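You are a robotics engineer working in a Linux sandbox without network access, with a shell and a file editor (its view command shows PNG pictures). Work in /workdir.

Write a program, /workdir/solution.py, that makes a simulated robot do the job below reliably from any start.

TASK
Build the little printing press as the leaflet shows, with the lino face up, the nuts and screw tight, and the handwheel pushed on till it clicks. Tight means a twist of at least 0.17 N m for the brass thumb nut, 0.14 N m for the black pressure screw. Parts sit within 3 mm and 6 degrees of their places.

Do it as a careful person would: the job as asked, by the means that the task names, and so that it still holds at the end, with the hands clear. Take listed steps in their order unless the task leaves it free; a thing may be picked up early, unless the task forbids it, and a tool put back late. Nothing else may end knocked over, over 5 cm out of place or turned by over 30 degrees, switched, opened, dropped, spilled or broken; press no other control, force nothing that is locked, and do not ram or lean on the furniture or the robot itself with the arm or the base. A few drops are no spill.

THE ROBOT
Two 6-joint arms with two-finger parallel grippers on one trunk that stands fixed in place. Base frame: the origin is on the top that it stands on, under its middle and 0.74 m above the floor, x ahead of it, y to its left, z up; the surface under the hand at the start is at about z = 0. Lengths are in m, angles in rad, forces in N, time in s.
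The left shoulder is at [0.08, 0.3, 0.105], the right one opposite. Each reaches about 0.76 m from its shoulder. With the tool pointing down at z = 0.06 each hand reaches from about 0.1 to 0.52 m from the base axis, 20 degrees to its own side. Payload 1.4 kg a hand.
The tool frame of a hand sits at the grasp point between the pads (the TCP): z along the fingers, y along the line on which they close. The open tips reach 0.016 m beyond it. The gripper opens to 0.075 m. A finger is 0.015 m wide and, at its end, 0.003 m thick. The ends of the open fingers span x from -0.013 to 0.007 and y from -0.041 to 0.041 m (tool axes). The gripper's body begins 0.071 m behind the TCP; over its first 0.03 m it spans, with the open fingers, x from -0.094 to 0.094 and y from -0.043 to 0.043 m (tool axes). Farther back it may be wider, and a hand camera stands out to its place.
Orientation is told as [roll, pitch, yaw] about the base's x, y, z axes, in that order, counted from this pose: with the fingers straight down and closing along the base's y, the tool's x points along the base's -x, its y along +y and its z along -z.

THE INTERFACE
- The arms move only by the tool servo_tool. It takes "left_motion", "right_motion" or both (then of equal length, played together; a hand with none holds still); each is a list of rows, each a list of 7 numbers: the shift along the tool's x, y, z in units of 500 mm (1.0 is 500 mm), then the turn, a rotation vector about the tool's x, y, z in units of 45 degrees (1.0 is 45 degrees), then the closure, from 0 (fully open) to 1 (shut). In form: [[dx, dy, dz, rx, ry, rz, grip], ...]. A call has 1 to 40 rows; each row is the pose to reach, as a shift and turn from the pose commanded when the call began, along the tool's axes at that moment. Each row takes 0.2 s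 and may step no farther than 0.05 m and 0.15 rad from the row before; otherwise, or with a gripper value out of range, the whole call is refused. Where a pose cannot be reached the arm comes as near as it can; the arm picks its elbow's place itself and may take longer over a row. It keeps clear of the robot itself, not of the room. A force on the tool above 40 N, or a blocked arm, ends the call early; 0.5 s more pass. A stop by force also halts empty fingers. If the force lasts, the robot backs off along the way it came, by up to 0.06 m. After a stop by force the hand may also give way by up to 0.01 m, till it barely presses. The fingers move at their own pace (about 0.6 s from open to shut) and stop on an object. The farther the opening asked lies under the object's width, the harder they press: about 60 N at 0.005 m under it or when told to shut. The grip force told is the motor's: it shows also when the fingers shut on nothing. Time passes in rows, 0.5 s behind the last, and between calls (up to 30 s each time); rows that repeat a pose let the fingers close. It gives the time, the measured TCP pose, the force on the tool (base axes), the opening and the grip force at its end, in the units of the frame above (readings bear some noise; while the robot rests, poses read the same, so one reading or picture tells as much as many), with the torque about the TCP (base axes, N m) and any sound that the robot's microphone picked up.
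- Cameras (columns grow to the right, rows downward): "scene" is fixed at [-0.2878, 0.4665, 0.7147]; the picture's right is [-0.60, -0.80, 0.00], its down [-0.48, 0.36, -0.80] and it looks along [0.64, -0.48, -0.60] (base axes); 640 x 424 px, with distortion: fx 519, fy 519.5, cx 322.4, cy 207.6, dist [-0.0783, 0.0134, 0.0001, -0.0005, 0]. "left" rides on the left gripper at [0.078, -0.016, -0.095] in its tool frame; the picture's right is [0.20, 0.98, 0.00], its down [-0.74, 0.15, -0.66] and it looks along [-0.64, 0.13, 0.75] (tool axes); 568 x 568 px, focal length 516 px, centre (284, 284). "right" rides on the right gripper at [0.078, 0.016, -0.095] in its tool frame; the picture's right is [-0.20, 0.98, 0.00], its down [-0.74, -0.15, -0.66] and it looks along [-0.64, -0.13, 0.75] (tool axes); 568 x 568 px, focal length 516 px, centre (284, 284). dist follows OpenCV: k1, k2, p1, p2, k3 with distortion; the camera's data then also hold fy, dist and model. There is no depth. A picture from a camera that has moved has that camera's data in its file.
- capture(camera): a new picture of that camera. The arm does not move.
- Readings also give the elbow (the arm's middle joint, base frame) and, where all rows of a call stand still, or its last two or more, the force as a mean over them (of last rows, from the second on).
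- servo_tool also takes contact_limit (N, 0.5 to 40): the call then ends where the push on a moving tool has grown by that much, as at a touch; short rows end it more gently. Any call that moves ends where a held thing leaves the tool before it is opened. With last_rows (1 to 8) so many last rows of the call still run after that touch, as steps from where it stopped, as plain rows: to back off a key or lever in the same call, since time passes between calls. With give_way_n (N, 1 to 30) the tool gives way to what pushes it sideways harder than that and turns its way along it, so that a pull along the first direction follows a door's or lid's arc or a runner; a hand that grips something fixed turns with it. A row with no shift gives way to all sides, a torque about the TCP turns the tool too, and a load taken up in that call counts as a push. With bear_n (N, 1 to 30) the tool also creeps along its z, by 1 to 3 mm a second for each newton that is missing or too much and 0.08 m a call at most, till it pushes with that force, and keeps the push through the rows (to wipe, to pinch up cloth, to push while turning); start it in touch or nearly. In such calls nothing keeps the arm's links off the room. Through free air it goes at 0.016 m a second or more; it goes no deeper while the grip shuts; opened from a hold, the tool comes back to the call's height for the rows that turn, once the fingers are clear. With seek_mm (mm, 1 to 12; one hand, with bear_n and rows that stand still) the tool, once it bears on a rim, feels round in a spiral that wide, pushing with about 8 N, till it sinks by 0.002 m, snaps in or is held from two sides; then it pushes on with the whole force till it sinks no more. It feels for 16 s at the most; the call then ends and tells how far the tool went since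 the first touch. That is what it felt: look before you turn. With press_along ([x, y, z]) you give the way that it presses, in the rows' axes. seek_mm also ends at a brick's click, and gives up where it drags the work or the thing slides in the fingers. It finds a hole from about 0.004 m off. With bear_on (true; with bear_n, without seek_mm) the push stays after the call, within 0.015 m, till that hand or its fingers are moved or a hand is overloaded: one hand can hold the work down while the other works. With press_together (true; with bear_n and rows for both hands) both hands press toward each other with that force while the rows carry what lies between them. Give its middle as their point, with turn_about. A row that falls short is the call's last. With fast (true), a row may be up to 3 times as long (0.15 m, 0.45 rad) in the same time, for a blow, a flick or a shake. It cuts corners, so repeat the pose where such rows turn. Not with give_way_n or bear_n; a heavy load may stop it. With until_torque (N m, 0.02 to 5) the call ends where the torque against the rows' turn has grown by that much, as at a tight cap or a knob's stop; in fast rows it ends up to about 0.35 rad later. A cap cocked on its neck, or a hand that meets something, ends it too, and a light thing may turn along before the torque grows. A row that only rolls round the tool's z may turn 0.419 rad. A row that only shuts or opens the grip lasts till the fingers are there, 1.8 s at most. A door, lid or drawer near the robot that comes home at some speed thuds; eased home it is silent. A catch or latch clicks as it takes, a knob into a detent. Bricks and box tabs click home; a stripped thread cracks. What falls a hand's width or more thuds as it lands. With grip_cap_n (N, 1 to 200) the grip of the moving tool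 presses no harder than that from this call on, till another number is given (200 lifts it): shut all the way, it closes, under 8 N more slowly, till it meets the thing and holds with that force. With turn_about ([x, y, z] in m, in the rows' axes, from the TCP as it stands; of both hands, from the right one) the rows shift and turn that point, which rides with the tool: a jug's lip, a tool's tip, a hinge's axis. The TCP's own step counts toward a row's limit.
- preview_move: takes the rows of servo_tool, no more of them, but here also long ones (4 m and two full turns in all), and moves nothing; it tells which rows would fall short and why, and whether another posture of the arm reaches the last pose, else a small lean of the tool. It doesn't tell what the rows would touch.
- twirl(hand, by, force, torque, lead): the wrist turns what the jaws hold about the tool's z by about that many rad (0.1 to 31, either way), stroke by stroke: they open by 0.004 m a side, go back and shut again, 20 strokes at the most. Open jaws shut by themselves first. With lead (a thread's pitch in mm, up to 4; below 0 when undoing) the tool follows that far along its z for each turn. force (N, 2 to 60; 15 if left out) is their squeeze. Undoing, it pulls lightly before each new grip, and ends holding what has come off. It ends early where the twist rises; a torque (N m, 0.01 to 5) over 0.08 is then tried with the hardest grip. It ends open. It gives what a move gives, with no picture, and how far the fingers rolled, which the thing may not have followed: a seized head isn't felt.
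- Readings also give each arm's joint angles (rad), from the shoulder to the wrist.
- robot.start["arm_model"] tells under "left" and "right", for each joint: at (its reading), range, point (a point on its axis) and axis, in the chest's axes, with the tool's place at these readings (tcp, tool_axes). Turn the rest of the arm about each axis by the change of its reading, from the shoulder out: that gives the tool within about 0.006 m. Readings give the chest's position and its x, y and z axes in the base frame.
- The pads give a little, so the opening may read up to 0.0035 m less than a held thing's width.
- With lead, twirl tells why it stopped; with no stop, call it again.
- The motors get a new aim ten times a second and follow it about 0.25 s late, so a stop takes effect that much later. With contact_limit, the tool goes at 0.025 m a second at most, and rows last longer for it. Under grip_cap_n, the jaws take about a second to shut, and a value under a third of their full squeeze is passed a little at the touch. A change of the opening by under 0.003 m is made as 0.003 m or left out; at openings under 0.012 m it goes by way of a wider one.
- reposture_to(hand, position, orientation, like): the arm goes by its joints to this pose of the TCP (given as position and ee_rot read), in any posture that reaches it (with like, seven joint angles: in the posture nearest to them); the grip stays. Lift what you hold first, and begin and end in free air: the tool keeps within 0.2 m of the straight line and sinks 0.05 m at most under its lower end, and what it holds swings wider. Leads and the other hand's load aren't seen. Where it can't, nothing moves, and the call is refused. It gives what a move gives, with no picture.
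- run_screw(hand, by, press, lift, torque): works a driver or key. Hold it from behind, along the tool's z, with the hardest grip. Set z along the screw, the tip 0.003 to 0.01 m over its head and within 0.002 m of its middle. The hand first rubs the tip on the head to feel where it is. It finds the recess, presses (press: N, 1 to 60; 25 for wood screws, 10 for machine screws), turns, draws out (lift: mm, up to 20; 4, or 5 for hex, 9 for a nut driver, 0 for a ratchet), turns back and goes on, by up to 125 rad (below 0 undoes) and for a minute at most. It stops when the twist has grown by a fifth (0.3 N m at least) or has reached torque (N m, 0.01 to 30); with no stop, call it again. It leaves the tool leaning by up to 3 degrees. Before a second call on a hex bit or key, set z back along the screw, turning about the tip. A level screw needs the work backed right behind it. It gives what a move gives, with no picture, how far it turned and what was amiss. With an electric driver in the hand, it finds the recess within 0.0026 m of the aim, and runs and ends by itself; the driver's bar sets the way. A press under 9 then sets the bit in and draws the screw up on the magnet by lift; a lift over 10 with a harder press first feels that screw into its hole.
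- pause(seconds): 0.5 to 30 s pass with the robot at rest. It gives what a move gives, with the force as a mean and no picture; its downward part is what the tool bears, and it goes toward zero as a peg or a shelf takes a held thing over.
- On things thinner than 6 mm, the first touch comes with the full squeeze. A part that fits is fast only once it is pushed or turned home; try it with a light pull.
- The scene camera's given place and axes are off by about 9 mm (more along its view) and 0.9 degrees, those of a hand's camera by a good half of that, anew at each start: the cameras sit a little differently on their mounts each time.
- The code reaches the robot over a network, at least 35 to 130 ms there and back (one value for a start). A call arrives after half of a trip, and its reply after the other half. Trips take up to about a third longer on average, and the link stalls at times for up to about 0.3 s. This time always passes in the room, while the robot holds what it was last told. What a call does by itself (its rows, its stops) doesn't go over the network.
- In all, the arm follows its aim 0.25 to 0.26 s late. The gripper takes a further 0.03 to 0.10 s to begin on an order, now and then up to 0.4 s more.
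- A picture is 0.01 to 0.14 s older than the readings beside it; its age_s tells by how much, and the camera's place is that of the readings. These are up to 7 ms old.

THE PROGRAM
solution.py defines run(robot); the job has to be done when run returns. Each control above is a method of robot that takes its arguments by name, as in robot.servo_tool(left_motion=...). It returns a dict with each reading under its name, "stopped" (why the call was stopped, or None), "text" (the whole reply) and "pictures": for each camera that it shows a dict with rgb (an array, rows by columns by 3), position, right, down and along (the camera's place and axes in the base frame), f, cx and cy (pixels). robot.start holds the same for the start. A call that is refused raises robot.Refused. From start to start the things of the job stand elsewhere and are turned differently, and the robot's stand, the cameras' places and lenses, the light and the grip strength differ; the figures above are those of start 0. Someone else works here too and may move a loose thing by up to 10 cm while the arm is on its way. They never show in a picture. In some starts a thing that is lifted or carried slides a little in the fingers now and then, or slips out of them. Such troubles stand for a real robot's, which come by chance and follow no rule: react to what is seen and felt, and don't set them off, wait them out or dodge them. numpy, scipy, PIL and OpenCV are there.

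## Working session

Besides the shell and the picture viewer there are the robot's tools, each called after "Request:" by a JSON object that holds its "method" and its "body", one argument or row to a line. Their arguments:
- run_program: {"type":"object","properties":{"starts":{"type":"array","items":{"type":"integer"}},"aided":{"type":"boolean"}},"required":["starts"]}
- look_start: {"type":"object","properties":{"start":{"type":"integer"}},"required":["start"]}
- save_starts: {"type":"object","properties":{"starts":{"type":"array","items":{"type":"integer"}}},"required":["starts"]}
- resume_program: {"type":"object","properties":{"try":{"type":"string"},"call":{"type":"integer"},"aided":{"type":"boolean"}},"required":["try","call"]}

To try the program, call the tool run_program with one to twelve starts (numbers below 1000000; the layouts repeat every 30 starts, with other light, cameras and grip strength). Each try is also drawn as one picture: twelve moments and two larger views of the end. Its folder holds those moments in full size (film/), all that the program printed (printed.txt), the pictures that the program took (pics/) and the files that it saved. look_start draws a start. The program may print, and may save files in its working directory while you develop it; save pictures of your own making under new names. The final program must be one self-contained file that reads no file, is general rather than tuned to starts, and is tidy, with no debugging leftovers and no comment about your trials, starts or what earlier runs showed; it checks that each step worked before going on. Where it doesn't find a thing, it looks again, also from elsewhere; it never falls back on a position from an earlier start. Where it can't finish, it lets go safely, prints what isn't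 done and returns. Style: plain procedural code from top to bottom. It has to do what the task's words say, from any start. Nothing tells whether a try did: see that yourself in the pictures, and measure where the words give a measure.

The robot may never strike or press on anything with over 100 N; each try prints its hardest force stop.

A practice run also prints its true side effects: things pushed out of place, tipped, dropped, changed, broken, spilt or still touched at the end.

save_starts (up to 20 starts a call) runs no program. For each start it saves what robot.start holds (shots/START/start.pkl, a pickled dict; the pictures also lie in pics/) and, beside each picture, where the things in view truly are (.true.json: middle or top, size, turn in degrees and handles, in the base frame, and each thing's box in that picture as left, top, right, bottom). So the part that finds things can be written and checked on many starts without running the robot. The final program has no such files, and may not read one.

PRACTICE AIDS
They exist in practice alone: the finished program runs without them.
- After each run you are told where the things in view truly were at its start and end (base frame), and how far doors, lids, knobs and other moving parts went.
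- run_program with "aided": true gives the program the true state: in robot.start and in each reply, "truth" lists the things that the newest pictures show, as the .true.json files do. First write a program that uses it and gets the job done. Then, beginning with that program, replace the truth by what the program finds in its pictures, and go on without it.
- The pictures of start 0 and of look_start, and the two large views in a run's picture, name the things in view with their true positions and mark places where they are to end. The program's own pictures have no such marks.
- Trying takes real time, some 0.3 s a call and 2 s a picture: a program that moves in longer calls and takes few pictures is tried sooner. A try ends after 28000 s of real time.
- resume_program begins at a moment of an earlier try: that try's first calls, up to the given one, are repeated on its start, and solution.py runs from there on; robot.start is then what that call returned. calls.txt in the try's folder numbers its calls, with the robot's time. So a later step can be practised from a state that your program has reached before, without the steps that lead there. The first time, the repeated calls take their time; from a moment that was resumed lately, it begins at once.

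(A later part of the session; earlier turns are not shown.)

```bash
cd /workdir; cat src/f_looking.py src/g_finding.py
```

```text
# ---------------------------------------------------------------- looking with the hand cameras

HERE = np.eye(4)
ORIGIN = Record(pose=HERE)
BOARD_TOP = 0.006
ERROR_SPREAD = np.array([0.04] * 6 + [0.06] * 6 + [0.003, 0.003, 0.006] + [0.008] * 3)


def make_thing(shape, pose, kind=None):
    return Record(shape=shape, pose=pose, kind=kind, swell=-MM, state="loose" if kind and kind.grips else "fixed")


def middle_of(thing):
    return apply(thing.pose, thing.shape.centre)


def scenery():
    return world.fixtures[:2] + world.parts


def anchor(thing, spread, pose=None):
    """A belief that a thing's middle is about where it is now, or at this pose. spread is in the base's axes."""
    pose = thing.pose if pose is None else pose
    place = moved(apply(pose, thing.shape.centre))
    return tie(ORIGIN, place, thing, invert(pose) @ place, spread)


def add_screens(view, arm, joints):
    """Tells a view where the robot is in its way."""
    partner = other(arm)
    view.screens = [(fingers_shape(round(arm.opening / MM)), invert(arm.eye), 0.7 * MM),
                    (hand_of(partner), invert(view.pose) @ tool_at(partner, partner.joints), 2 * MM)]
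    middles = np.vstack([balls(each, at)[:len(ARM_BALLS)] for each, at in ((arm, joints), (partner, partner.joints))])
    view.balls = np.vstack([np.c_[middles, np.tile(RADII[:len(ARM_BALLS)], 2)], POLE])
    return view


def foreseen(arm, joints):
    """The view, without its picture, that an arm would have in a posture."""
    view = Record(pose=camera_at(arm, joints), f=arm.sample.f, size=arm.sample.size, centre=arm.sample.centre)
    return add_screens(view, arm, joints)


def snap(arm):
    """Takes a picture. Its white is the colour of the grey board."""
    shot = world.robot.capture(camera=arm.name)["pictures"][arm.name]
    view = add_screens(make_view(shot, camera_at(arm, arm.joints)), arm, arm.joints)
    view.arm, view.joints = arm, arm.joints
    if world.fixtures:
        board = world.fixtures[1]
        points = box(np.arange(-160, 125, 10), np.arange(-370, 375, 10), [1.5]) * MM
        points = points[in_sight(view, board, points, screens_of(view, scenery()))]
        if len(points) > 25:
            arm.white = np.median(look_up(view.rgb, project(view, apply(invert(view.pose) @ board.pose, points))), axis=(0, 1))
    view.white = view.white if arm.white is None else arm.white
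    return view


def viewpoints(arm, targets, near, far, count=8000):
    """Random postures whose camera has a target above the fingers. Gives joints, camera poses and costs."""
    ways = unit(world.chance.normal(size=(count, 3)))
    ways[:, 2] = -np.abs(ways[:, 2])
    right = unit(np.cross(ways, world.chance.normal(size=(count, 3))))
    cameras = np.tile(HERE, (count, 1, 1))
    cameras[:, :3] = np.stack([right, np.cross(ways, right), ways, targets - ways * world.chance.uniform(near, far, (count, 1))], 2)
    cameras = cameras[(cameras[:, 2, 3] > 0.04) & (ways[:, 2] < -0.1)] @ rigid(-0.24 * X)
    joints = joints_for(arm, cameras @ invert(arm.eye))
    costs = strain(arm, joints, 0.06) + 0.15 * length(joints - arm.joints)
    return tuple(values[np.isfinite(costs)] for values in (joints, cameras, costs))


def go_to_best(arm, joints, costs, judge):
    """Goes to the cheapest posture that has room, with what judge adds to its cost."""
    ranked = []
    for k in np.argsort(costs)[:400]:
        room, lowest = clearance(arm, joints[k:k + 1])
        if room[0] > 1.2 * world.margin and lowest[0] > 0.03 + world.margin:
            ranked.append((costs[k] + judge(joints[k]), k))
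            if len(ranked) == 30:
                break
    for cost, k in sorted(ranked)[:4]:
        if np.isfinite(cost):
            try:
                return travel(arm, joints[k])
            except Trouble as trouble:
                print(trouble)
    raise Trouble("the %s arm finds no place to look from" % arm.name)


def share_in_sight(view, thing):
    whole = outline(thing.shape, apply(invert(thing.pose), view.pose[:3, 3]))[::3, :3]
    return in_sight(view, thing, whole, screens_of(view, scenery())).mean()


def look_at(arm, thing, near, far, dislike):
    """A picture of a thing. dislike rates postures by their joints and the ways from the thing to the camera."""
    joints, cameras, costs = viewpoints(arm, middle_of(thing), near, far)
    ways = cameras[:, :3, 3] - middle_of(thing)
    costs += dislike(joints, unit(ways)) + 5 * length(ways)
    go_to_best(arm, joints, costs, lambda posture: 5 * (1 - share_in_sight(foreseen(arm, posture), thing)))
    return snap(arm)


def shaken(shape, poses, count, spread):
    """Each pose, and count more that stray from it by about spread."""
    strays = world.chance.normal(size=(count, 6)) * spread * np.repeat([MM, PI / 180], 3)
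    return np.array([moved(stray[:3]) @ turned_about(apply(pose, shape.centre), stray[3:]) @ pose
                     for pose in poses for stray in np.vstack([np.zeros(6), strays])])


def best_fit(view, thing, poses, spread):
    """Leaves a thing at the pose near these that fits a picture best. Gives its score and its share in sight."""
    fits = []
    starts = slide(view, thing.shape, shaken(thing.shape, poses, 12, np.minimum(spread, 5) * 0.7), 22, 1)
    for thing.pose in [pose for _, pose in starts[:3]] + [poses[0]]:
        belief = anchor(thing, spread)
        widest = np.clip(thing.shape.radius / length(middle_of(thing) - view.pose[:3, 3]) * 15, 2.5, 6)
        for _ in range(4):
            before = thing.pose
            adjust([thing], [(view, thing)], [belief], scenery(), np.geomspace(widest, 1, 8))
            if length(apply(thing.pose, thing.shape.corners) - apply(before, thing.shape.corners)).max() < 2 * MM:
                break
        score, share = fit_score(view, thing, scenery())
        fits.append((score + 0.3 * tint_score(view, thing, scenery()), score, share, thing.pose))
        if fits[-1][0] > 1.17:
            break
    _, score, share, thing.pose = max(fits, key=lambda fit: fit[0])
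    return score, share


# ---------------------------------------------------------------- calibration

def find_fingers(arm, views):
    """Finds where the camera sits on the hand, from the outline of the open fingers."""
    shape = Record(**vars(fingers_shape(round(FULL_OPENING / MM))))
    keep = (shape.edges[:, 2] > -0.038) & (np.abs(shape.edges[:, 5]) + (shape.edges[:, 2] > 0.0155) > 0.3)
    shape.edges, shape.sharp = shape.edges[keep], shape.sharp[keep]
    fingers = make_thing(shape, invert(arm.lens))
    belief = tie(ORIGIN, fingers.pose @ arm.lens, fingers, arm.lens, (4, 4, 6, 0.35, 0.35, 0.35))
    views = [Record(**{**vars(view), "pose": HERE, "screens": [], "balls": POLE[:0]}) for view in views]
    points, _, normals = edge_pixels(views[0], fingers.pose, seen_edges(views[0], fingers, []))
    shifts = box(np.arange(-12, 12.1, 0.75), np.arange(-12, 12.1, 0.75), np.arange(-15, 15.1, 1.5)) * MM
    pixels, scores = project(views[0], points + shifts[:, None]), 0
    for view in views[:3]:
        slopes = np.dstack(np.gradient(cv2.GaussianBlur(view.image.mean(2), (0, 0), 1.7))[::-1])
        scores += np.abs(np.sum(look_up(slopes, pixels) * normals, axis=2)).clip(0, 3).mean(1)
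    fingers.pose = moved(shifts[scores.argmax()]) @ fingers.pose
    adjust([fingers], [(view, fingers) for view in views], [belief], [], (4, 3, 2, 2, 1.5, 1, 1, 1))
    arm.eye = invert(fingers.pose)


def fit_arms():
    """Fits both arms' errors and the frame's place to all sightings of the frame."""
    def misses(values):
        frame = world.frame.pose @ untwist(values[36:])
        rows = [values[:36] / np.tile(ERROR_SPREAD, 2), frame[2, :2] / 0.002, [(frame[2, 3] - BOARD_TOP) / 0.002]]
        for arm, errors in zip(world.arms, (values[:18], values[18:36])):
            if arm.sightings:
                joints, frames, weights = map(np.array, zip(*arm.sightings))
                off = frames @ invert(frame) @ camera_at(arm, joints, errors)
                off = np.c_[off[:, :3, 3], (off[:, (2, 0, 1), (1, 2, 0)] - off[:, (1, 2, 0), (2, 0, 1)]) / 2]
                rows.append(np.einsum("nij,nj->ni", weights, off).ravel())
        return np.concatenate(rows)

    start = np.concatenate([arm.errors for arm in world.arms] + [np.zeros(6)])
    values = least_squares(misses, start, loss="soft_l1", f_scale=2, x_scale=0.01, max_nfev=15).x
    world.arms[0].errors, world.arms[1].errors = values[:18], values[18:36]
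    for thing in world.fixtures:
        thing.pose = thing.pose @ untwist(values[36:])


def note_sighting(view, frame):
    """Uses a picture in which the frame was found at this pose to calibrate the arm."""
    view.pose = world.frame.pose @ invert(frame) @ view.pose
    loose = tie(ORIGIN, view.pose, view, HERE, (20, 20, 20, 5, 5, 5))
    covariance = adjust([view], [(view, world.frame)], [loose], scenery(), (1.5, 1, 1))
    covariance = 9 * covariance + np.diag([MM] * 3 + [0.004] * 3) ** 2
    view.arm.sightings.append((view.joints, invert(view.pose) @ world.frame.pose, invert(np.linalg.cholesky(covariance))))
    fit_arms()
    view.pose = camera_at(view.arm, view.joints)


def sight_frame(view):
    """Finds the frame near its known place in a picture, and calibrates with it."""
    frame, known = world.frame, world.frame.pose
    poses = shaken(frame.shape, [known], 40, np.repeat([10, 4], 3) / np.sqrt(1 + len(view.arm.sightings)))
    score, share = best_fit(view, frame, [pose for _, pose in slide(view, frame.shape, poses, 80)[:4]], (30, 30, 30, 6, 6, 6))
    found, frame.pose = frame.pose, known
    if score > 0.73 and share > 0.4:
        note_sighting(view, found)
    return score, share


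def find_frame():
    """Looks over the table between the arms till the frame shows."""
    kind = make_kind("frame", frame_shape(), "green", [Z], [])
    for attempt in range(10):
        arm = world.arms[attempt % 2]
        park(other(arm))
        target = np.array([0.35, 0, 0.05]) + world.chance.normal(0, (0.03, 0.1, 0)) * (attempt > 1)
        joints, cameras, costs = viewpoints(arm, target, 0.36, 0.44)
        costs += 10 * length(cameras[:, :3, 3] - (0.2, 0.2 * arm.side, 0.36))
        go_to_best(arm, joints, costs, lambda posture: 0)
        view = snap(arm)
        found = search(view, kind, BOARD_TOP, lambda place: length(place - target) < 0.35)
        world.frame = make_thing(kind.shape, HERE, kind)
        if found and best_fit(view, world.frame, [pose for _, pose in found[:8]], (30, 30, 30, 8, 8, 8))[0] > 0.73:
            pose = world.frame.pose if world.frame.pose[0, 0] > 0 else world.frame.pose @ rigid(PI * Z)
            world.fixtures = [world.frame, make_thing(board_shape(), pose), make_thing(surroundings_shape(), pose)]
            world.frame.pose = pose
            return note_sighting(view, pose)
    raise Trouble("the press frame was not found")


def calibrate(arm):
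    """Looks at the frame from postures that differ as much as they can."""
    park(other(arm))
    views = [arm.sample]

    def sameness(joints, ways):
        earlier = np.array([sighting[0] for sighting in arm.sightings] + [arm.joints])
        return 2 * np.exp(-length(joints[:, None] - earlier).min(1)) + 10 * np.maximum(0.4 - ways[:, 2], 0)

    while len(arm.sightings) < 7:
        if len(views) > 16:
            raise Trouble("the %s camera does not make out the frame" % arm.name)
        views.append(look_at(arm, world.frame, 0.33 if len(arm.sightings) < 3 else 0.25, 0.4, sameness))
        sight_frame(views[-1])
    find_fingers(arm, views)

# ---------------------------------------------------------------- finding the parts

CELLS = box(np.arange(0, 600, 20), np.arange(-620, 621, 20), [20]) * MM


def promise(places):
    """How likely a part lies at these places: most of all on the board, and between it and the robot."""
    board, surroundings = world.fixtures[1:]
    local = apply(invert(board.pose), places)
    beyond = np.maximum(np.abs(local[:, :2] - (-0.07, 0)) - (0.24, 0.41), 0)
    taken = (depth(surroundings.shape, local) < 0) | (np.abs(local[:, :2]) < (0.08, 0.05)).all(1)
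    for base in [POLE[0]] + [arm.base for arm in world.arms]:
        taken |= length(places[:, :2] - base[:2]) < 0.06
    return np.exp(-length(beyond) / 0.02) * ~taken


def cells_in_sight(view):
    """The table's cells that a view shows well, with the room round them."""
    near = (length(CELLS - view.pose[:3, 3]) < 0.45) & (unit(view.pose[:3, 3] - CELLS)[:, 2] > 0.5)
    near[near] = in_sight(view, ORIGIN, CELLS[near], screens_of(view, [world.frame]))
    return cv2.erode(near.reshape(30, -1).astype(np.uint8), np.ones((3, 3))).ravel() > 0


def survey_view():
    """A picture of as much as possible of the table that still needs a look."""
    choices = []
    for arm in world.arms:
        targets = CELLS[world.chance.choice(len(CELLS), 4000, p=world.unseen / world.unseen.sum())]
        joints, cameras, costs = viewpoints(arm, targets, 0.27, 0.36, len(targets))
        pixels = project(arm.sample, apply_all(invert(cameras), CELLS))
        ways = cameras[:, None, :3, 3] - CELLS
        shown = (np.abs(pixels - (284, 130)) < (240, 100)).all(2) & (length(ways) < 0.43) & (unit(ways)[..., 2] > 0.55)
        choices.append((arm, joints, costs, shown @ world.unseen * (1 + 0.5 * (arm is world.looker))))
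    arm, joints, costs, worth = max(choices, key=lambda choice: choice[3].max(initial=0))
    world.looker, weights = arm, world.unseen * 15 / worth.max()
    park(other(arm))
    ranks = (costs - worth * 15 / worth.max()).argsort().argsort()
    go_to_best(arm, joints, ranks * 0.002, lambda posture: -weights @ cells_in_sight(foreseen(arm, posture)))
    view = snap(arm)
    world.unseen *= np.where(cells_in_sight(view), 0.1, 1)
    world.unseen *= 1 - 0.3 * np.exp(-(length(np.cross(unit(CELLS - view.pose[:3, 3]), view.pose[:3, 2])) / 0.4) ** 2)
    return view


def map_ground():
    """Notes the highest and the lowest level that a loose part can rest on, all over the table."""
    world.ground = widened(height_map(world.fixtures[:2] + [part for part in world.parts if part.state == "fitted"]), 5)
    world.floor = -widened(-height_map(world.fixtures[1:2]), 5)


def credit(view, part, score, share):
    """How much a sighting of a loose part is worth: nothing where it cannot be one."""
    points = apply(part.pose, part.shape.hull_points)
    tint = tint_score(view, part, scenery())
    if score < 0.68 or share < 0.55 or tint < 0.5 or points[:, 2].min() < -0.012:
        return 0
    if any(gap(thing.shape, thing.pose, part.shape, part.pose) < -0.005 for thing in world.fixtures[::2]):
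        return 0
    floating = max(0, headroom(world.ground, points) - 0.005, -headroom(world.floor, points) - 0.003)
    misses = sum(kind is part.kind and length(place - middle_of(part)) < 0.015 for kind, place in world.mistakes)
    return max(0, score + 0.3 * tint + 0.15 * share + 0.06 * np.log2(part.shape.radius / 0.02) - 20 * floating - 0.05 * misses)


def note_part(part):
    """Lists a newly seen part, unless something better is known in its place or enough of its kind are."""
    rivals = [rival for rival in world.parts if rival.state != "held" and (
        length(middle_of(rival) - middle_of(part)) < 0.015 or gap(rival.shape, rival.pose, part.shape, part.pose) < -0.004)]
    if sum(known.kind is part.kind for known in without(world.parts, rivals)) == sum(step.name == part.kind.name for step in STEPS):
        rivals += loose_parts(part.kind)[-1:] or [world.frame]
    if all(rival.state == "loose" and rival.credit < part.credit for rival in rivals):
        world.parts = without(world.parts, rivals) + [part]


def spot_parts(view, kinds):
    """Searches a picture for parts of these kinds."""
    eye = view.pose[:3, 3]
    for kind in kinds:
        found = search(view, kind, BOARD_TOP + 0.003, lambda place: length(place - eye) < 0.5 and abs(place[1]) < 0.65)
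        found, tried = [(apply(pose, kind.shape.centre), pose) for score, pose in found if score > 0.58], []
        for place, _ in found:
            if len(tried) < 4 and all(length(place - earlier) > 0.03 for earlier in tried):
                tried.append(place)
                part = make_thing(kind.shape, HERE, kind)
                known, world.parts = world.parts, [rival for rival in world.parts if rival.state != "loose"]
                fit = best_fit(view, part, [pose for near, pose in found if length(near - place) < 0.02][:3], (20, 20, 5, 8, 8, 20))
                part.credit, world.parts = credit(view, part, *fit), known
                if part.credit > 1.1:
                    note_part(part)


def loose_parts(kind):
    return sorted((part for part in world.parts if part.kind is kind and part.state == "loose"), key=lambda part: -part.credit)


def survey():
    """Looks over the table till it is covered, so that no part is in the way unseen."""
    for _ in range(24):
        if world.unseen.sum() < 0.1 * promise(CELLS).sum():
            return
        spot_parts(survey_view(), world.kinds.values())


def forget(part):
    """Takes a part off the list, and asks for a new look round the place where it was."""
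    world.parts = without(world.parts, [part])
    near = np.exp(-(length(CELLS[:, :2] - middle_of(part)[:2]) / 0.12) ** 4)
    world.unseen = np.maximum(world.unseen, 3 * near * (promise(CELLS) > 0))


def examine(view, part):
    """Fits a loose part anew on a close picture, whichever way up it lies. Tells whether it is there."""
    kind, guess = part.kind, part.pose
    height = apply(guess, kind.shape.corners)[:, 2].min()
    fits = []
    for up in kind.ups:
        poses = moved((*apply(guess, kind.shape.centre)[:2], height)) @ rest_poses(kind, [up])
        fits.append([pose for _, pose in slide(view, kind.shape, poses, 60)[:3]])
    for k, poses in enumerate(fits + [[guess]]):
        worth = credit(view, part, *best_fit(view, part, poses, (20, 20, 5, 10, 10, 20)))
        fits[k:k + 1] = [(worth + 0.1 * np.log(1 + len(seen_edges(view, part, []))) * (worth > 0), worth, part.pose)]
    _, part.credit, pose = max(fits, key=lambda fit: fit[0])
    part.pose = pose if part.credit else guess
    return part.credit > 0


def inspect(part):
    """Takes a close look at a loose part, and another from elsewhere if it does not show."""
    place, tried = middle_of(part), [np.zeros(3)]
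    arms = sorted(world.arms, key=lambda arm: abs(length(place - arm.base) - 0.3))
    for arm in (arms[0], arms[0], arms[1]):
        park(other(arm))
        try:
            view = look_at(arm, part, 0.16 + part.shape.radius, 0.22 + part.shape.radius,
                           lambda joints, ways: 8 * (ways[:, 2] - 0.8) ** 2 + 2 * (ways @ np.array(tried).T).max(1))
        except Trouble as trouble:
            print(trouble)
            continue
        tried.append(unit(view.pose[:3, 3] - place))
        if examine(view, part) and part.credit > 1.2:
            return True
        if len(tried) > 2:
            break
    return False


def find(kind):
    """A loose part of this kind, seen from close by."""
    for _ in range(30):
        candidates = loose_parts(kind)
        if not candidates:
            world.unseen = world.unseen + 0.01 * promise(CELLS)
            spot_parts(survey_view(), world.kinds.values())
        elif inspect(candidates[0]):
            return candidates[0]
        else:
            world.mistakes.append((kind, middle_of(candidates[0])))
            forget(candidates[0])
    raise Trouble("no %s was found" % kind.name)
```

```bash
cd /workdir; cat src/h_planning.py src/z_run.py; cat dev/x4.py
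```

```text
# ---------------------------------------------------------------- choosing grasps
# The hand comes and goes straight from above, so a map of heights tells where it has room.

MAP_CORNER, MAP_SIZE = np.array([-0.2, -0.9]), np.array([1000, 1800])
HOVER = 0.045


def height_map(things):
    """The top of the highest thing over each square millimetre."""
    heights = np.zeros(MAP_SIZE, np.float32)
    for thing in things:
        for solid, planes in zip(thing.shape.solids, np.split(thing.shape.planes, thing.shape.first[1:])):
            corners = (apply(thing.pose, solid)[:, :2] - MAP_CORNER) / MM
            low, high = (np.clip(end, 0, MAP_SIZE).astype(int) for end in (corners.min(0), corners.max(0) + 2))
            patch = np.s_[low[0]:high[0], low[1]:high[1]]
            normals = planes[:, :3] @ thing.pose[:3, :3].T
            rise = np.where(np.abs(normals[:, 2]) < 1e-6, 1e-6, normals[:, 2])
            cells = np.moveaxis(np.mgrid[patch], 0, 2) * MM + MAP_CORNER
            levels = (normals @ thing.pose[:3, 3] - planes[:, 3] - cells @ normals[:, :2].T) / rise
            top = levels[..., rise > 0].min(2)
            heights[patch] = np.maximum(heights[patch], top * (top > levels[..., rise < 0].max(2)))
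    return heights


def widened(heights, radius):
    return cv2.dilate(heights, cv2.getStructuringElement(cv2.MORPH_ELLIPSE, (2 * radius + 1,) * 2))


def headroom(heights, points):
    """How far the lowest of some points is above the map."""
    cells = ((points[..., :2] - MAP_CORNER) / MM + 0.5).astype(int).clip(0, MAP_SIZE - 1)
    return (points[..., 2] - heights[cells[..., 0], cells[..., 1]]).min(-1)


def maps_around(part, tight, roomy, resting=False):
    """Maps of all but a part, widened by the room that the hand needs and by the room that it likes."""
    heights = height_map(obstacles(part))
    sink = headroom(heights, apply(part.pose, part.shape.hull_points)) if resting else 0
    heights += np.clip(sink, -0.006, 0.005) * (sink < 0.005)
    return widened(heights, tight), widened(heights, roomy)


def reach_costs(arm, tools, shifts):
    """The strain of the worst posture that the tools have at these shifts."""
    costs = np.zeros(tools.shape[:-2])
    for shift in shifts:
        open_ = np.isfinite(costs)
        costs[open_] = np.maximum(costs[open_], strain(arm, joints_for(arm, moved(shift) @ tools[open_]), 0.02 if arm.held else 0.06))
    return costs


def way_out(tool):
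    """The steepest way up along the faces that the fingers close on."""
    return unit(Z - tool[2, 1] * tool[:3, 1])


def grasp_costs(arm, kind, grasps, pose, maps, shifts, drop=0, releasing=False):
    """For each twin and grasp on a part at a pose: a cost, and how far above the pose the hand has to stop."""
    tools = (pose @ kind.twins)[:, None] @ grasps.poses
    slants, stops = np.abs(tools[..., :3, 1] @ unit(shifts[0])), np.zeros(tools.shape[:2])
    costs = np.where((tools[..., 2, 2] < 0.2) & (slants < (0.2 if releasing else 0.6)), 0.4 * (1 + tools[..., 2, 2]) + 2 * slants, np.inf)
    costs[np.isfinite(costs)] += reach_costs(arm, tools[np.isfinite(costs)], shifts)
    for failure in world.failures:
        costs += 2 * np.exp(-np.sum(((tools - failure) / [0.7, 0.7, 0.7, 0.03]) ** 2, axis=(2, 3)))
    for t, g in zip(*np.nonzero(np.isfinite(costs))):
        opening = min(grasps.widths[g] + 7, 75) if releasing else grasps.openings[g]
        points = apply(tools[t, g].astype(np.float32), hand_points(arm.side, int(grasps.widths[g]), int(opening)))
        if slants[t, g] > 0.1:
            points = np.vstack([points, points + 0.02 * way_out(tools[t, g])])
        stops[t, g] = max(0, MM - headroom(maps[0], points))
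        squeeze = np.clip(2 * MM - stops[t, g] - headroom(maps[1], points), 0, 0.008)
        costs[t, g] += np.inf if stops[t, g] > drop else 80 * stops[t, g] + 150 * squeeze
    return costs, stops


def grasps_of(kind):
    """The grasps on a kind in which the pads have enough to hold and the rest of the hand keeps off."""
    if kind.grasps is None:
        pad = box(np.arange(-12, 6.5), [0], np.arange(-8, 16)) * MM
        pad = pad[depth(fingers_shape(0), pad + MM * Y) < 0]
        rows = []
        for closing, width, middles in kind.grips:
            for middle, turn, reach, sign in itertools.product(middles, np.arange(0, 360, 7.5), (13, 9, 2), (1, -1)[:2 - kind.round]):
                ahead = rigid(closing * np.radians(turn))[:3, :3] @ np.roll(closing, 1)
                pose = from_axes(np.cross(sign * closing, ahead), sign * closing, ahead, np.multiply(middle, MM)) @ moved((MM, 0, -reach * MM))
                area = min((depth(kind.shape, apply(pose, pad + side * (width / 2 - 1) * MM * Y)) < 0).sum() for side in (1, -1))
                lever = length(np.multiply(middle, MM) - kind.shape.centre)
                if area > 24 and gap(hand_shape(1, width + 7), pose, kind.shape, HERE) > 1.5 * MM:
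                    cost = 40 / area + 100 * lever * (1 + kind.weight) / np.sqrt(area) + 0.3 * (reach > 9) + 0.6 * (width < 12)
                    rows.append((pose, width, min(75, np.ptp(kind.shape.corners @ closing) / MM + 12), cost))
        kind.grasps = Record(**dict(zip(("poses", "widths", "openings", "costs"), map(np.array, zip(*rows)))))
    return kind.grasps


def turning_costs(costs):
    """For twins in a ring: the cost of starting at each to screw a part down, and how many twins it gets on."""
    ahead = np.array([np.roll(costs, k, axis=0) for k in range(13)])
    runs = np.cumprod(ahead < np.minimum(costs + 1.5, 4), axis=0)
    count = runs.sum(0) - 1
    return np.where(count > 2, np.where(runs, ahead, 0).max(0) + 12 / count.clip(1), np.inf), count


def base_of(step):
    return next((part for part in world.parts if part.state == "fitted" and part.kind.name == step.base), world.frame)


def base_pose(step):
    """The frame's pose as the part that a step builds on has it."""
    base = base_of(step)
    return base.pose if base is world.frame else base.pose @ invert(base.step.seat)


def way_of(step):
    return world.frame.pose[:3, :3] @ step.way


def seat_costs(arm, kind, grasps, step, maps):
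    """For each twin and grasp: the cost of setting a part in, and how far above its seat it is let go."""
    shifts = [way_of(step) * (step.gates[0] + 0.005), np.zeros(3)]
    places = [step.seat] + [step.entry] * (step.entry is not step.seat)
    costs, stops = np.max([grasp_costs(arm, kind, grasps, base_pose(step) @ place, maps, shifts, step.drop, True) for place in places], 0)
    return turning_costs(costs)[0] if step.threaded else costs, stops


def free_spots(part, count):
    """Places on the board with room round them, spread over what the arms reach."""
    taken = height_map(obstacles(part)) > BOARD_TOP + 0.004
    room = cv2.distanceTransform((~taken).astype(np.uint8), cv2.DIST_L2, 3) * MM
    inset = part.shape.radius / MM
    spots = apply(world.fixtures[1].pose, box(np.arange(inset - 165, 100, 10), np.arange(-300, 301, 10), [0]) * MM)
    cells = ((spots[:, :2] - MAP_CORNER) / MM).astype(int)
    space = np.minimum(room[cells[:, 0], cells[:, 1]] - part.shape.radius, length(spots[:, :2] - middle_of(world.frame)[:2]) - 0.11)
    chosen = []
    for aim in np.linspace(-0.15, 0.2, count):
        worth = space.clip(None, 0.04) - 0.15 * length(spots[:, :2] - (0.25, aim)) - (space < 0.012)
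        chosen.append(spots[worth.argmax()])
    return np.unique(chosen, axis=0)


def table_costs(arm, kind, grasps, poses):
    """For each pose on the open table and each grasp: a rough cost of the best twin."""
    costs = np.full((len(poses), len(kind.twins), len(grasps.poses)), np.inf)
    corners = np.array([hand_shape(arm.side, int(opening)).corners for opening in grasps.openings])
    for k, pose in enumerate(poses):
        tools = (pose @ kind.twins)[:, None] @ grasps.poses
        lowest = np.einsum("tgd,gnd->tgn", tools[..., 2, :3], corners).min(2) + tools[..., 2, 3]
        fine = (tools[..., 2, 2] < -0.2) & (np.abs(tools[..., 2, 1]) < 0.2) & (lowest > BOARD_TOP + 0.5 * MM)
        costs[k][fine] = reach_costs(arm, tools[fine], [HOVER * Z, 0 * Z]) + 0.8 * (1 + tools[fine][:, 2, 2])
    return costs.min(1)


def table_poses(part):
    """Steady poses in which a part can be put down."""
    kind = part.kind
    ups = {"screw": [X], "nut": [Z, -Z, X], "handwheel": [Y, -Y]}.get(kind.name, kind.ups)
    return np.array([moved(spot) @ pose for spot in free_spots(part, 3) for pose in rest_poses(kind, ups, 30)])


def regrasp_costs(part, step, picks, seats, toll):
    """Poses to put a part down in, and for each of them, each arm and each grasp the cost of going on that way."""
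    kind, grasps = part.kind, grasps_of(part.kind)
    poses, maps = table_poses(part), maps_around(part, 2, 8)
    if step.ledge is not None:
        poses = np.vstack([[base_pose(step) @ step.ledge], poses])
    table = np.stack([table_costs(arm, kind, grasps, poses) for arm in world.arms], axis=1)
    checked = set()
    while True:
        onward = seats
        for _ in range(4):
            values = (table + grasps.costs + onward).min((1, 2)) + toll
            through = table + values[:, None, None]
            onward = np.minimum(seats, through.min(0))
        first = (through + picks).min((1, 2)).argmin()
        second = (through + table[first] + grasps.costs).min((1, 2)).argmin()
        if {first, second} <= checked or len(checked) > 24:
            return poses, through
        for k in {first, second} - checked:
            checked.add(k)
            table[k] = [grasp_costs(arm, kind, grasps, poses[k], maps, [HOVER * Z, 0 * Z], MM)[0].min(0) for arm in world.arms]


def plan(part, step, toll):
    """The arm and grasp to take a part with, and the poses to put it down in, best first, if it cannot go straight in.

    toll is the cost of putting it down and taking it anew."""
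    kind, grasps = part.kind, grasps_of(part.kind)
    near, far = maps_around(part, 2, 8, True), maps_around(part, 2, 4)
    picks, stops = np.swapaxes([grasp_costs(arm, kind, grasps, part.pose, near, [HOVER * Z, 0 * Z], 3 * MM) for arm in world.arms], 0, 1)
    picks += grasps.costs + 400 * stops
    onward = seats = np.array([seat_costs(arm, kind, grasps, step, far)[0].min(0) for arm in world.arms])
    if not (picks.min(1) + seats).min() < (seats + grasps.costs).min() + toll + 1:
        poses, through = regrasp_costs(part, step, picks.min(1), seats, toll)
        onward = np.minimum(seats, through.min(0))
    totals = picks + onward[:, None]
    if not np.isfinite(totals.min()):
        raise Trouble("there is no way to take the %s to its place" % kind.name)
    a, t, g = np.unravel_index(totals.argmin(), totals.shape)
    pose = invert(part.pose) @ moved(stops[a, t, g] * Z) @ part.pose @ kind.twins[t] @ grasps.poses[g]
    grasp = Record(pose=pose, width=grasps.widths[g], opening=grasps.openings[g], cost=totals.min())
    if onward[a, g] == seats[a, g]:
        return world.arms[a], grasp, []
    return world.arms[a], grasp, [poses[k] for k in np.argsort(through[:, a, g])[:12] if np.isfinite(through[k, a, g])]

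def begin(robot):
    world.robot, world.kinds, world.chance = robot, make_kinds(), np.random.default_rng(0)
    world.arms = [make_arm(robot.start, name) for name in ("left", "right")]
    world.fixtures, world.parts, world.failures, world.mistakes, world.margin = [], [], [], [], 0.035
    take(robot.start)
    for arm in world.arms:
        arm.aim, arm.sample = arm.joints, make_view(robot.start["pictures"][arm.name], HERE)
        find_fingers(arm, [arm.sample])
    find_frame()
    for arm in world.arms:
        calibrate(arm)
    world.margin, world.unseen, world.looker = 0.012, promise(CELLS), None
    map_ground()
def ft(arm): return 'F',np.array(world.reading[arm.name+'_wrist_force']),'T',np.array(world.reading[arm.name+'_wrist_torque'])*100,'w %.1f g %.0f'%(arm.opening*1000,world.reading[arm.name+'_grasp_force'])
def screw_down(arm,step,goal):
    part=arm.held;centre=(base_pose(step)@step.seat)[:3,3];checkpoint('screw%d'%world.robot.n)
    def tool(angle,height): return raised(turned_about(centre,-angle*Z)@goal,height)
    def now():
        d=tool_of(arm)@invert(goal);return -twist(d)[5],(apply(d,centre)-centre)*1000
    one=held_grasp(part);one.poses=(invert(base_pose(step)@step.seat)@goal)[None]
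    c=grasp_costs(arm,part.kind,one,base_pose(step)@step.seat,maps_around(part,1,4),[Z*step.gates[-1],0*Z],0,True)[0]
    span=max(turning_costs(c)[1][0,0],3)*PI/12;log('span',span)
    glide(arm,tool(0,step.gates[-1]-0.008),False);a,h=now();log('touch',h,*ft(arm));h=h[2]*MM
    for k in range(45):
        n=int(span/0.12)+1
        ok=follow(arm,postures_for(arm,[tool(span*(i+1)/n,h-2.5*MM) for i in range(n)]),until_torque=0.1,grip_cap_n=15)
        a,e=now();log('stroke',k,ok,'%.2f'%a,e,*ft(arm));h=e[2]*MM
        if not ok and h<4*MM or h<-3*MM: break
        if k in(0,3): 
            p0=tool_of(arm);glide(arm,raised(p0,4*MM),False);log('pull',now()[1],*ft(arm));glide(arm,p0,False)
        relax(arm);set_fingers(arm,(part.width+8)*MM)
        follow(arm,postures_for(arm,[tool(a*(1-(i+1)/n),max(h,0)) for i in range(n)]))
        if k%3==0:
            arm.held=None;part.pose=raised(base_pose(step)@step.seat,h);v=snap(other(arm));keep=other(arm).offset
            if register(v): refit(v,part,(1,1,3,2,2,2))
            arm.held=part
        set_fingers(arm,0);set_fingers(arm,0)
    checkpoint('snug%d'%world.robot.n)
    relax(arm);set_fingers(arm,(part.width+8)*MM);follow(arm,postures_for(arm,[tool(a*(1-(i+1)/n),max(h,0)) for i in range(n)]));set_fingers(arm,0,grip_cap_n=200);set_fingers(arm,0);log('hard',*ft(arm))
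    ok=follow(arm,postures_for(arm,[tool(0.025*(i+1),h) for i in range(40)]),until_torque=0.22);log('tighten',ok,now(),*ft(arm))
    let_go(arm)
def push_on(arm,step,goal):
    checkpoint('wheel%d'%world.robot.n);way=way_of(step)
    for d in (9,6,3,0,-3,-6,-10,-14,-18,-22):
        e=glide(arm,raised(goal,d*MM,way),False);log('push',d,*ft(arm))
        v=snap(other(arm));f=make_thing(world.frame.shape,world.frame.pose,world.frame.kind);adjust([f],[(v,f)],[anchor(f,(5,5,1,1,1,3))],world.parts,np.geomspace(7,1,10));m=rel(f.pose);log('frame',m)
        if 'click' in world.reading['text'] or length(m[:3])>3: break
    let_go(arm)
def explore(robot):
    begin(robot);checkpoint('cal');survey();checkpoint('survey')
    for p in world.parts: log(p.kind.name,'%.2f'%p.credit,(middle_of(p)-world.frame.pose[:3,3])*1000)
    for k,step in enumerate(STEPS[:STOP]):
        try: fit_part(step)
        except Trouble as t:
            print(t)
            if step.name!='lino': break
        checkpoint('s%d'%k)
STOP=14
run=saved(explore)
```

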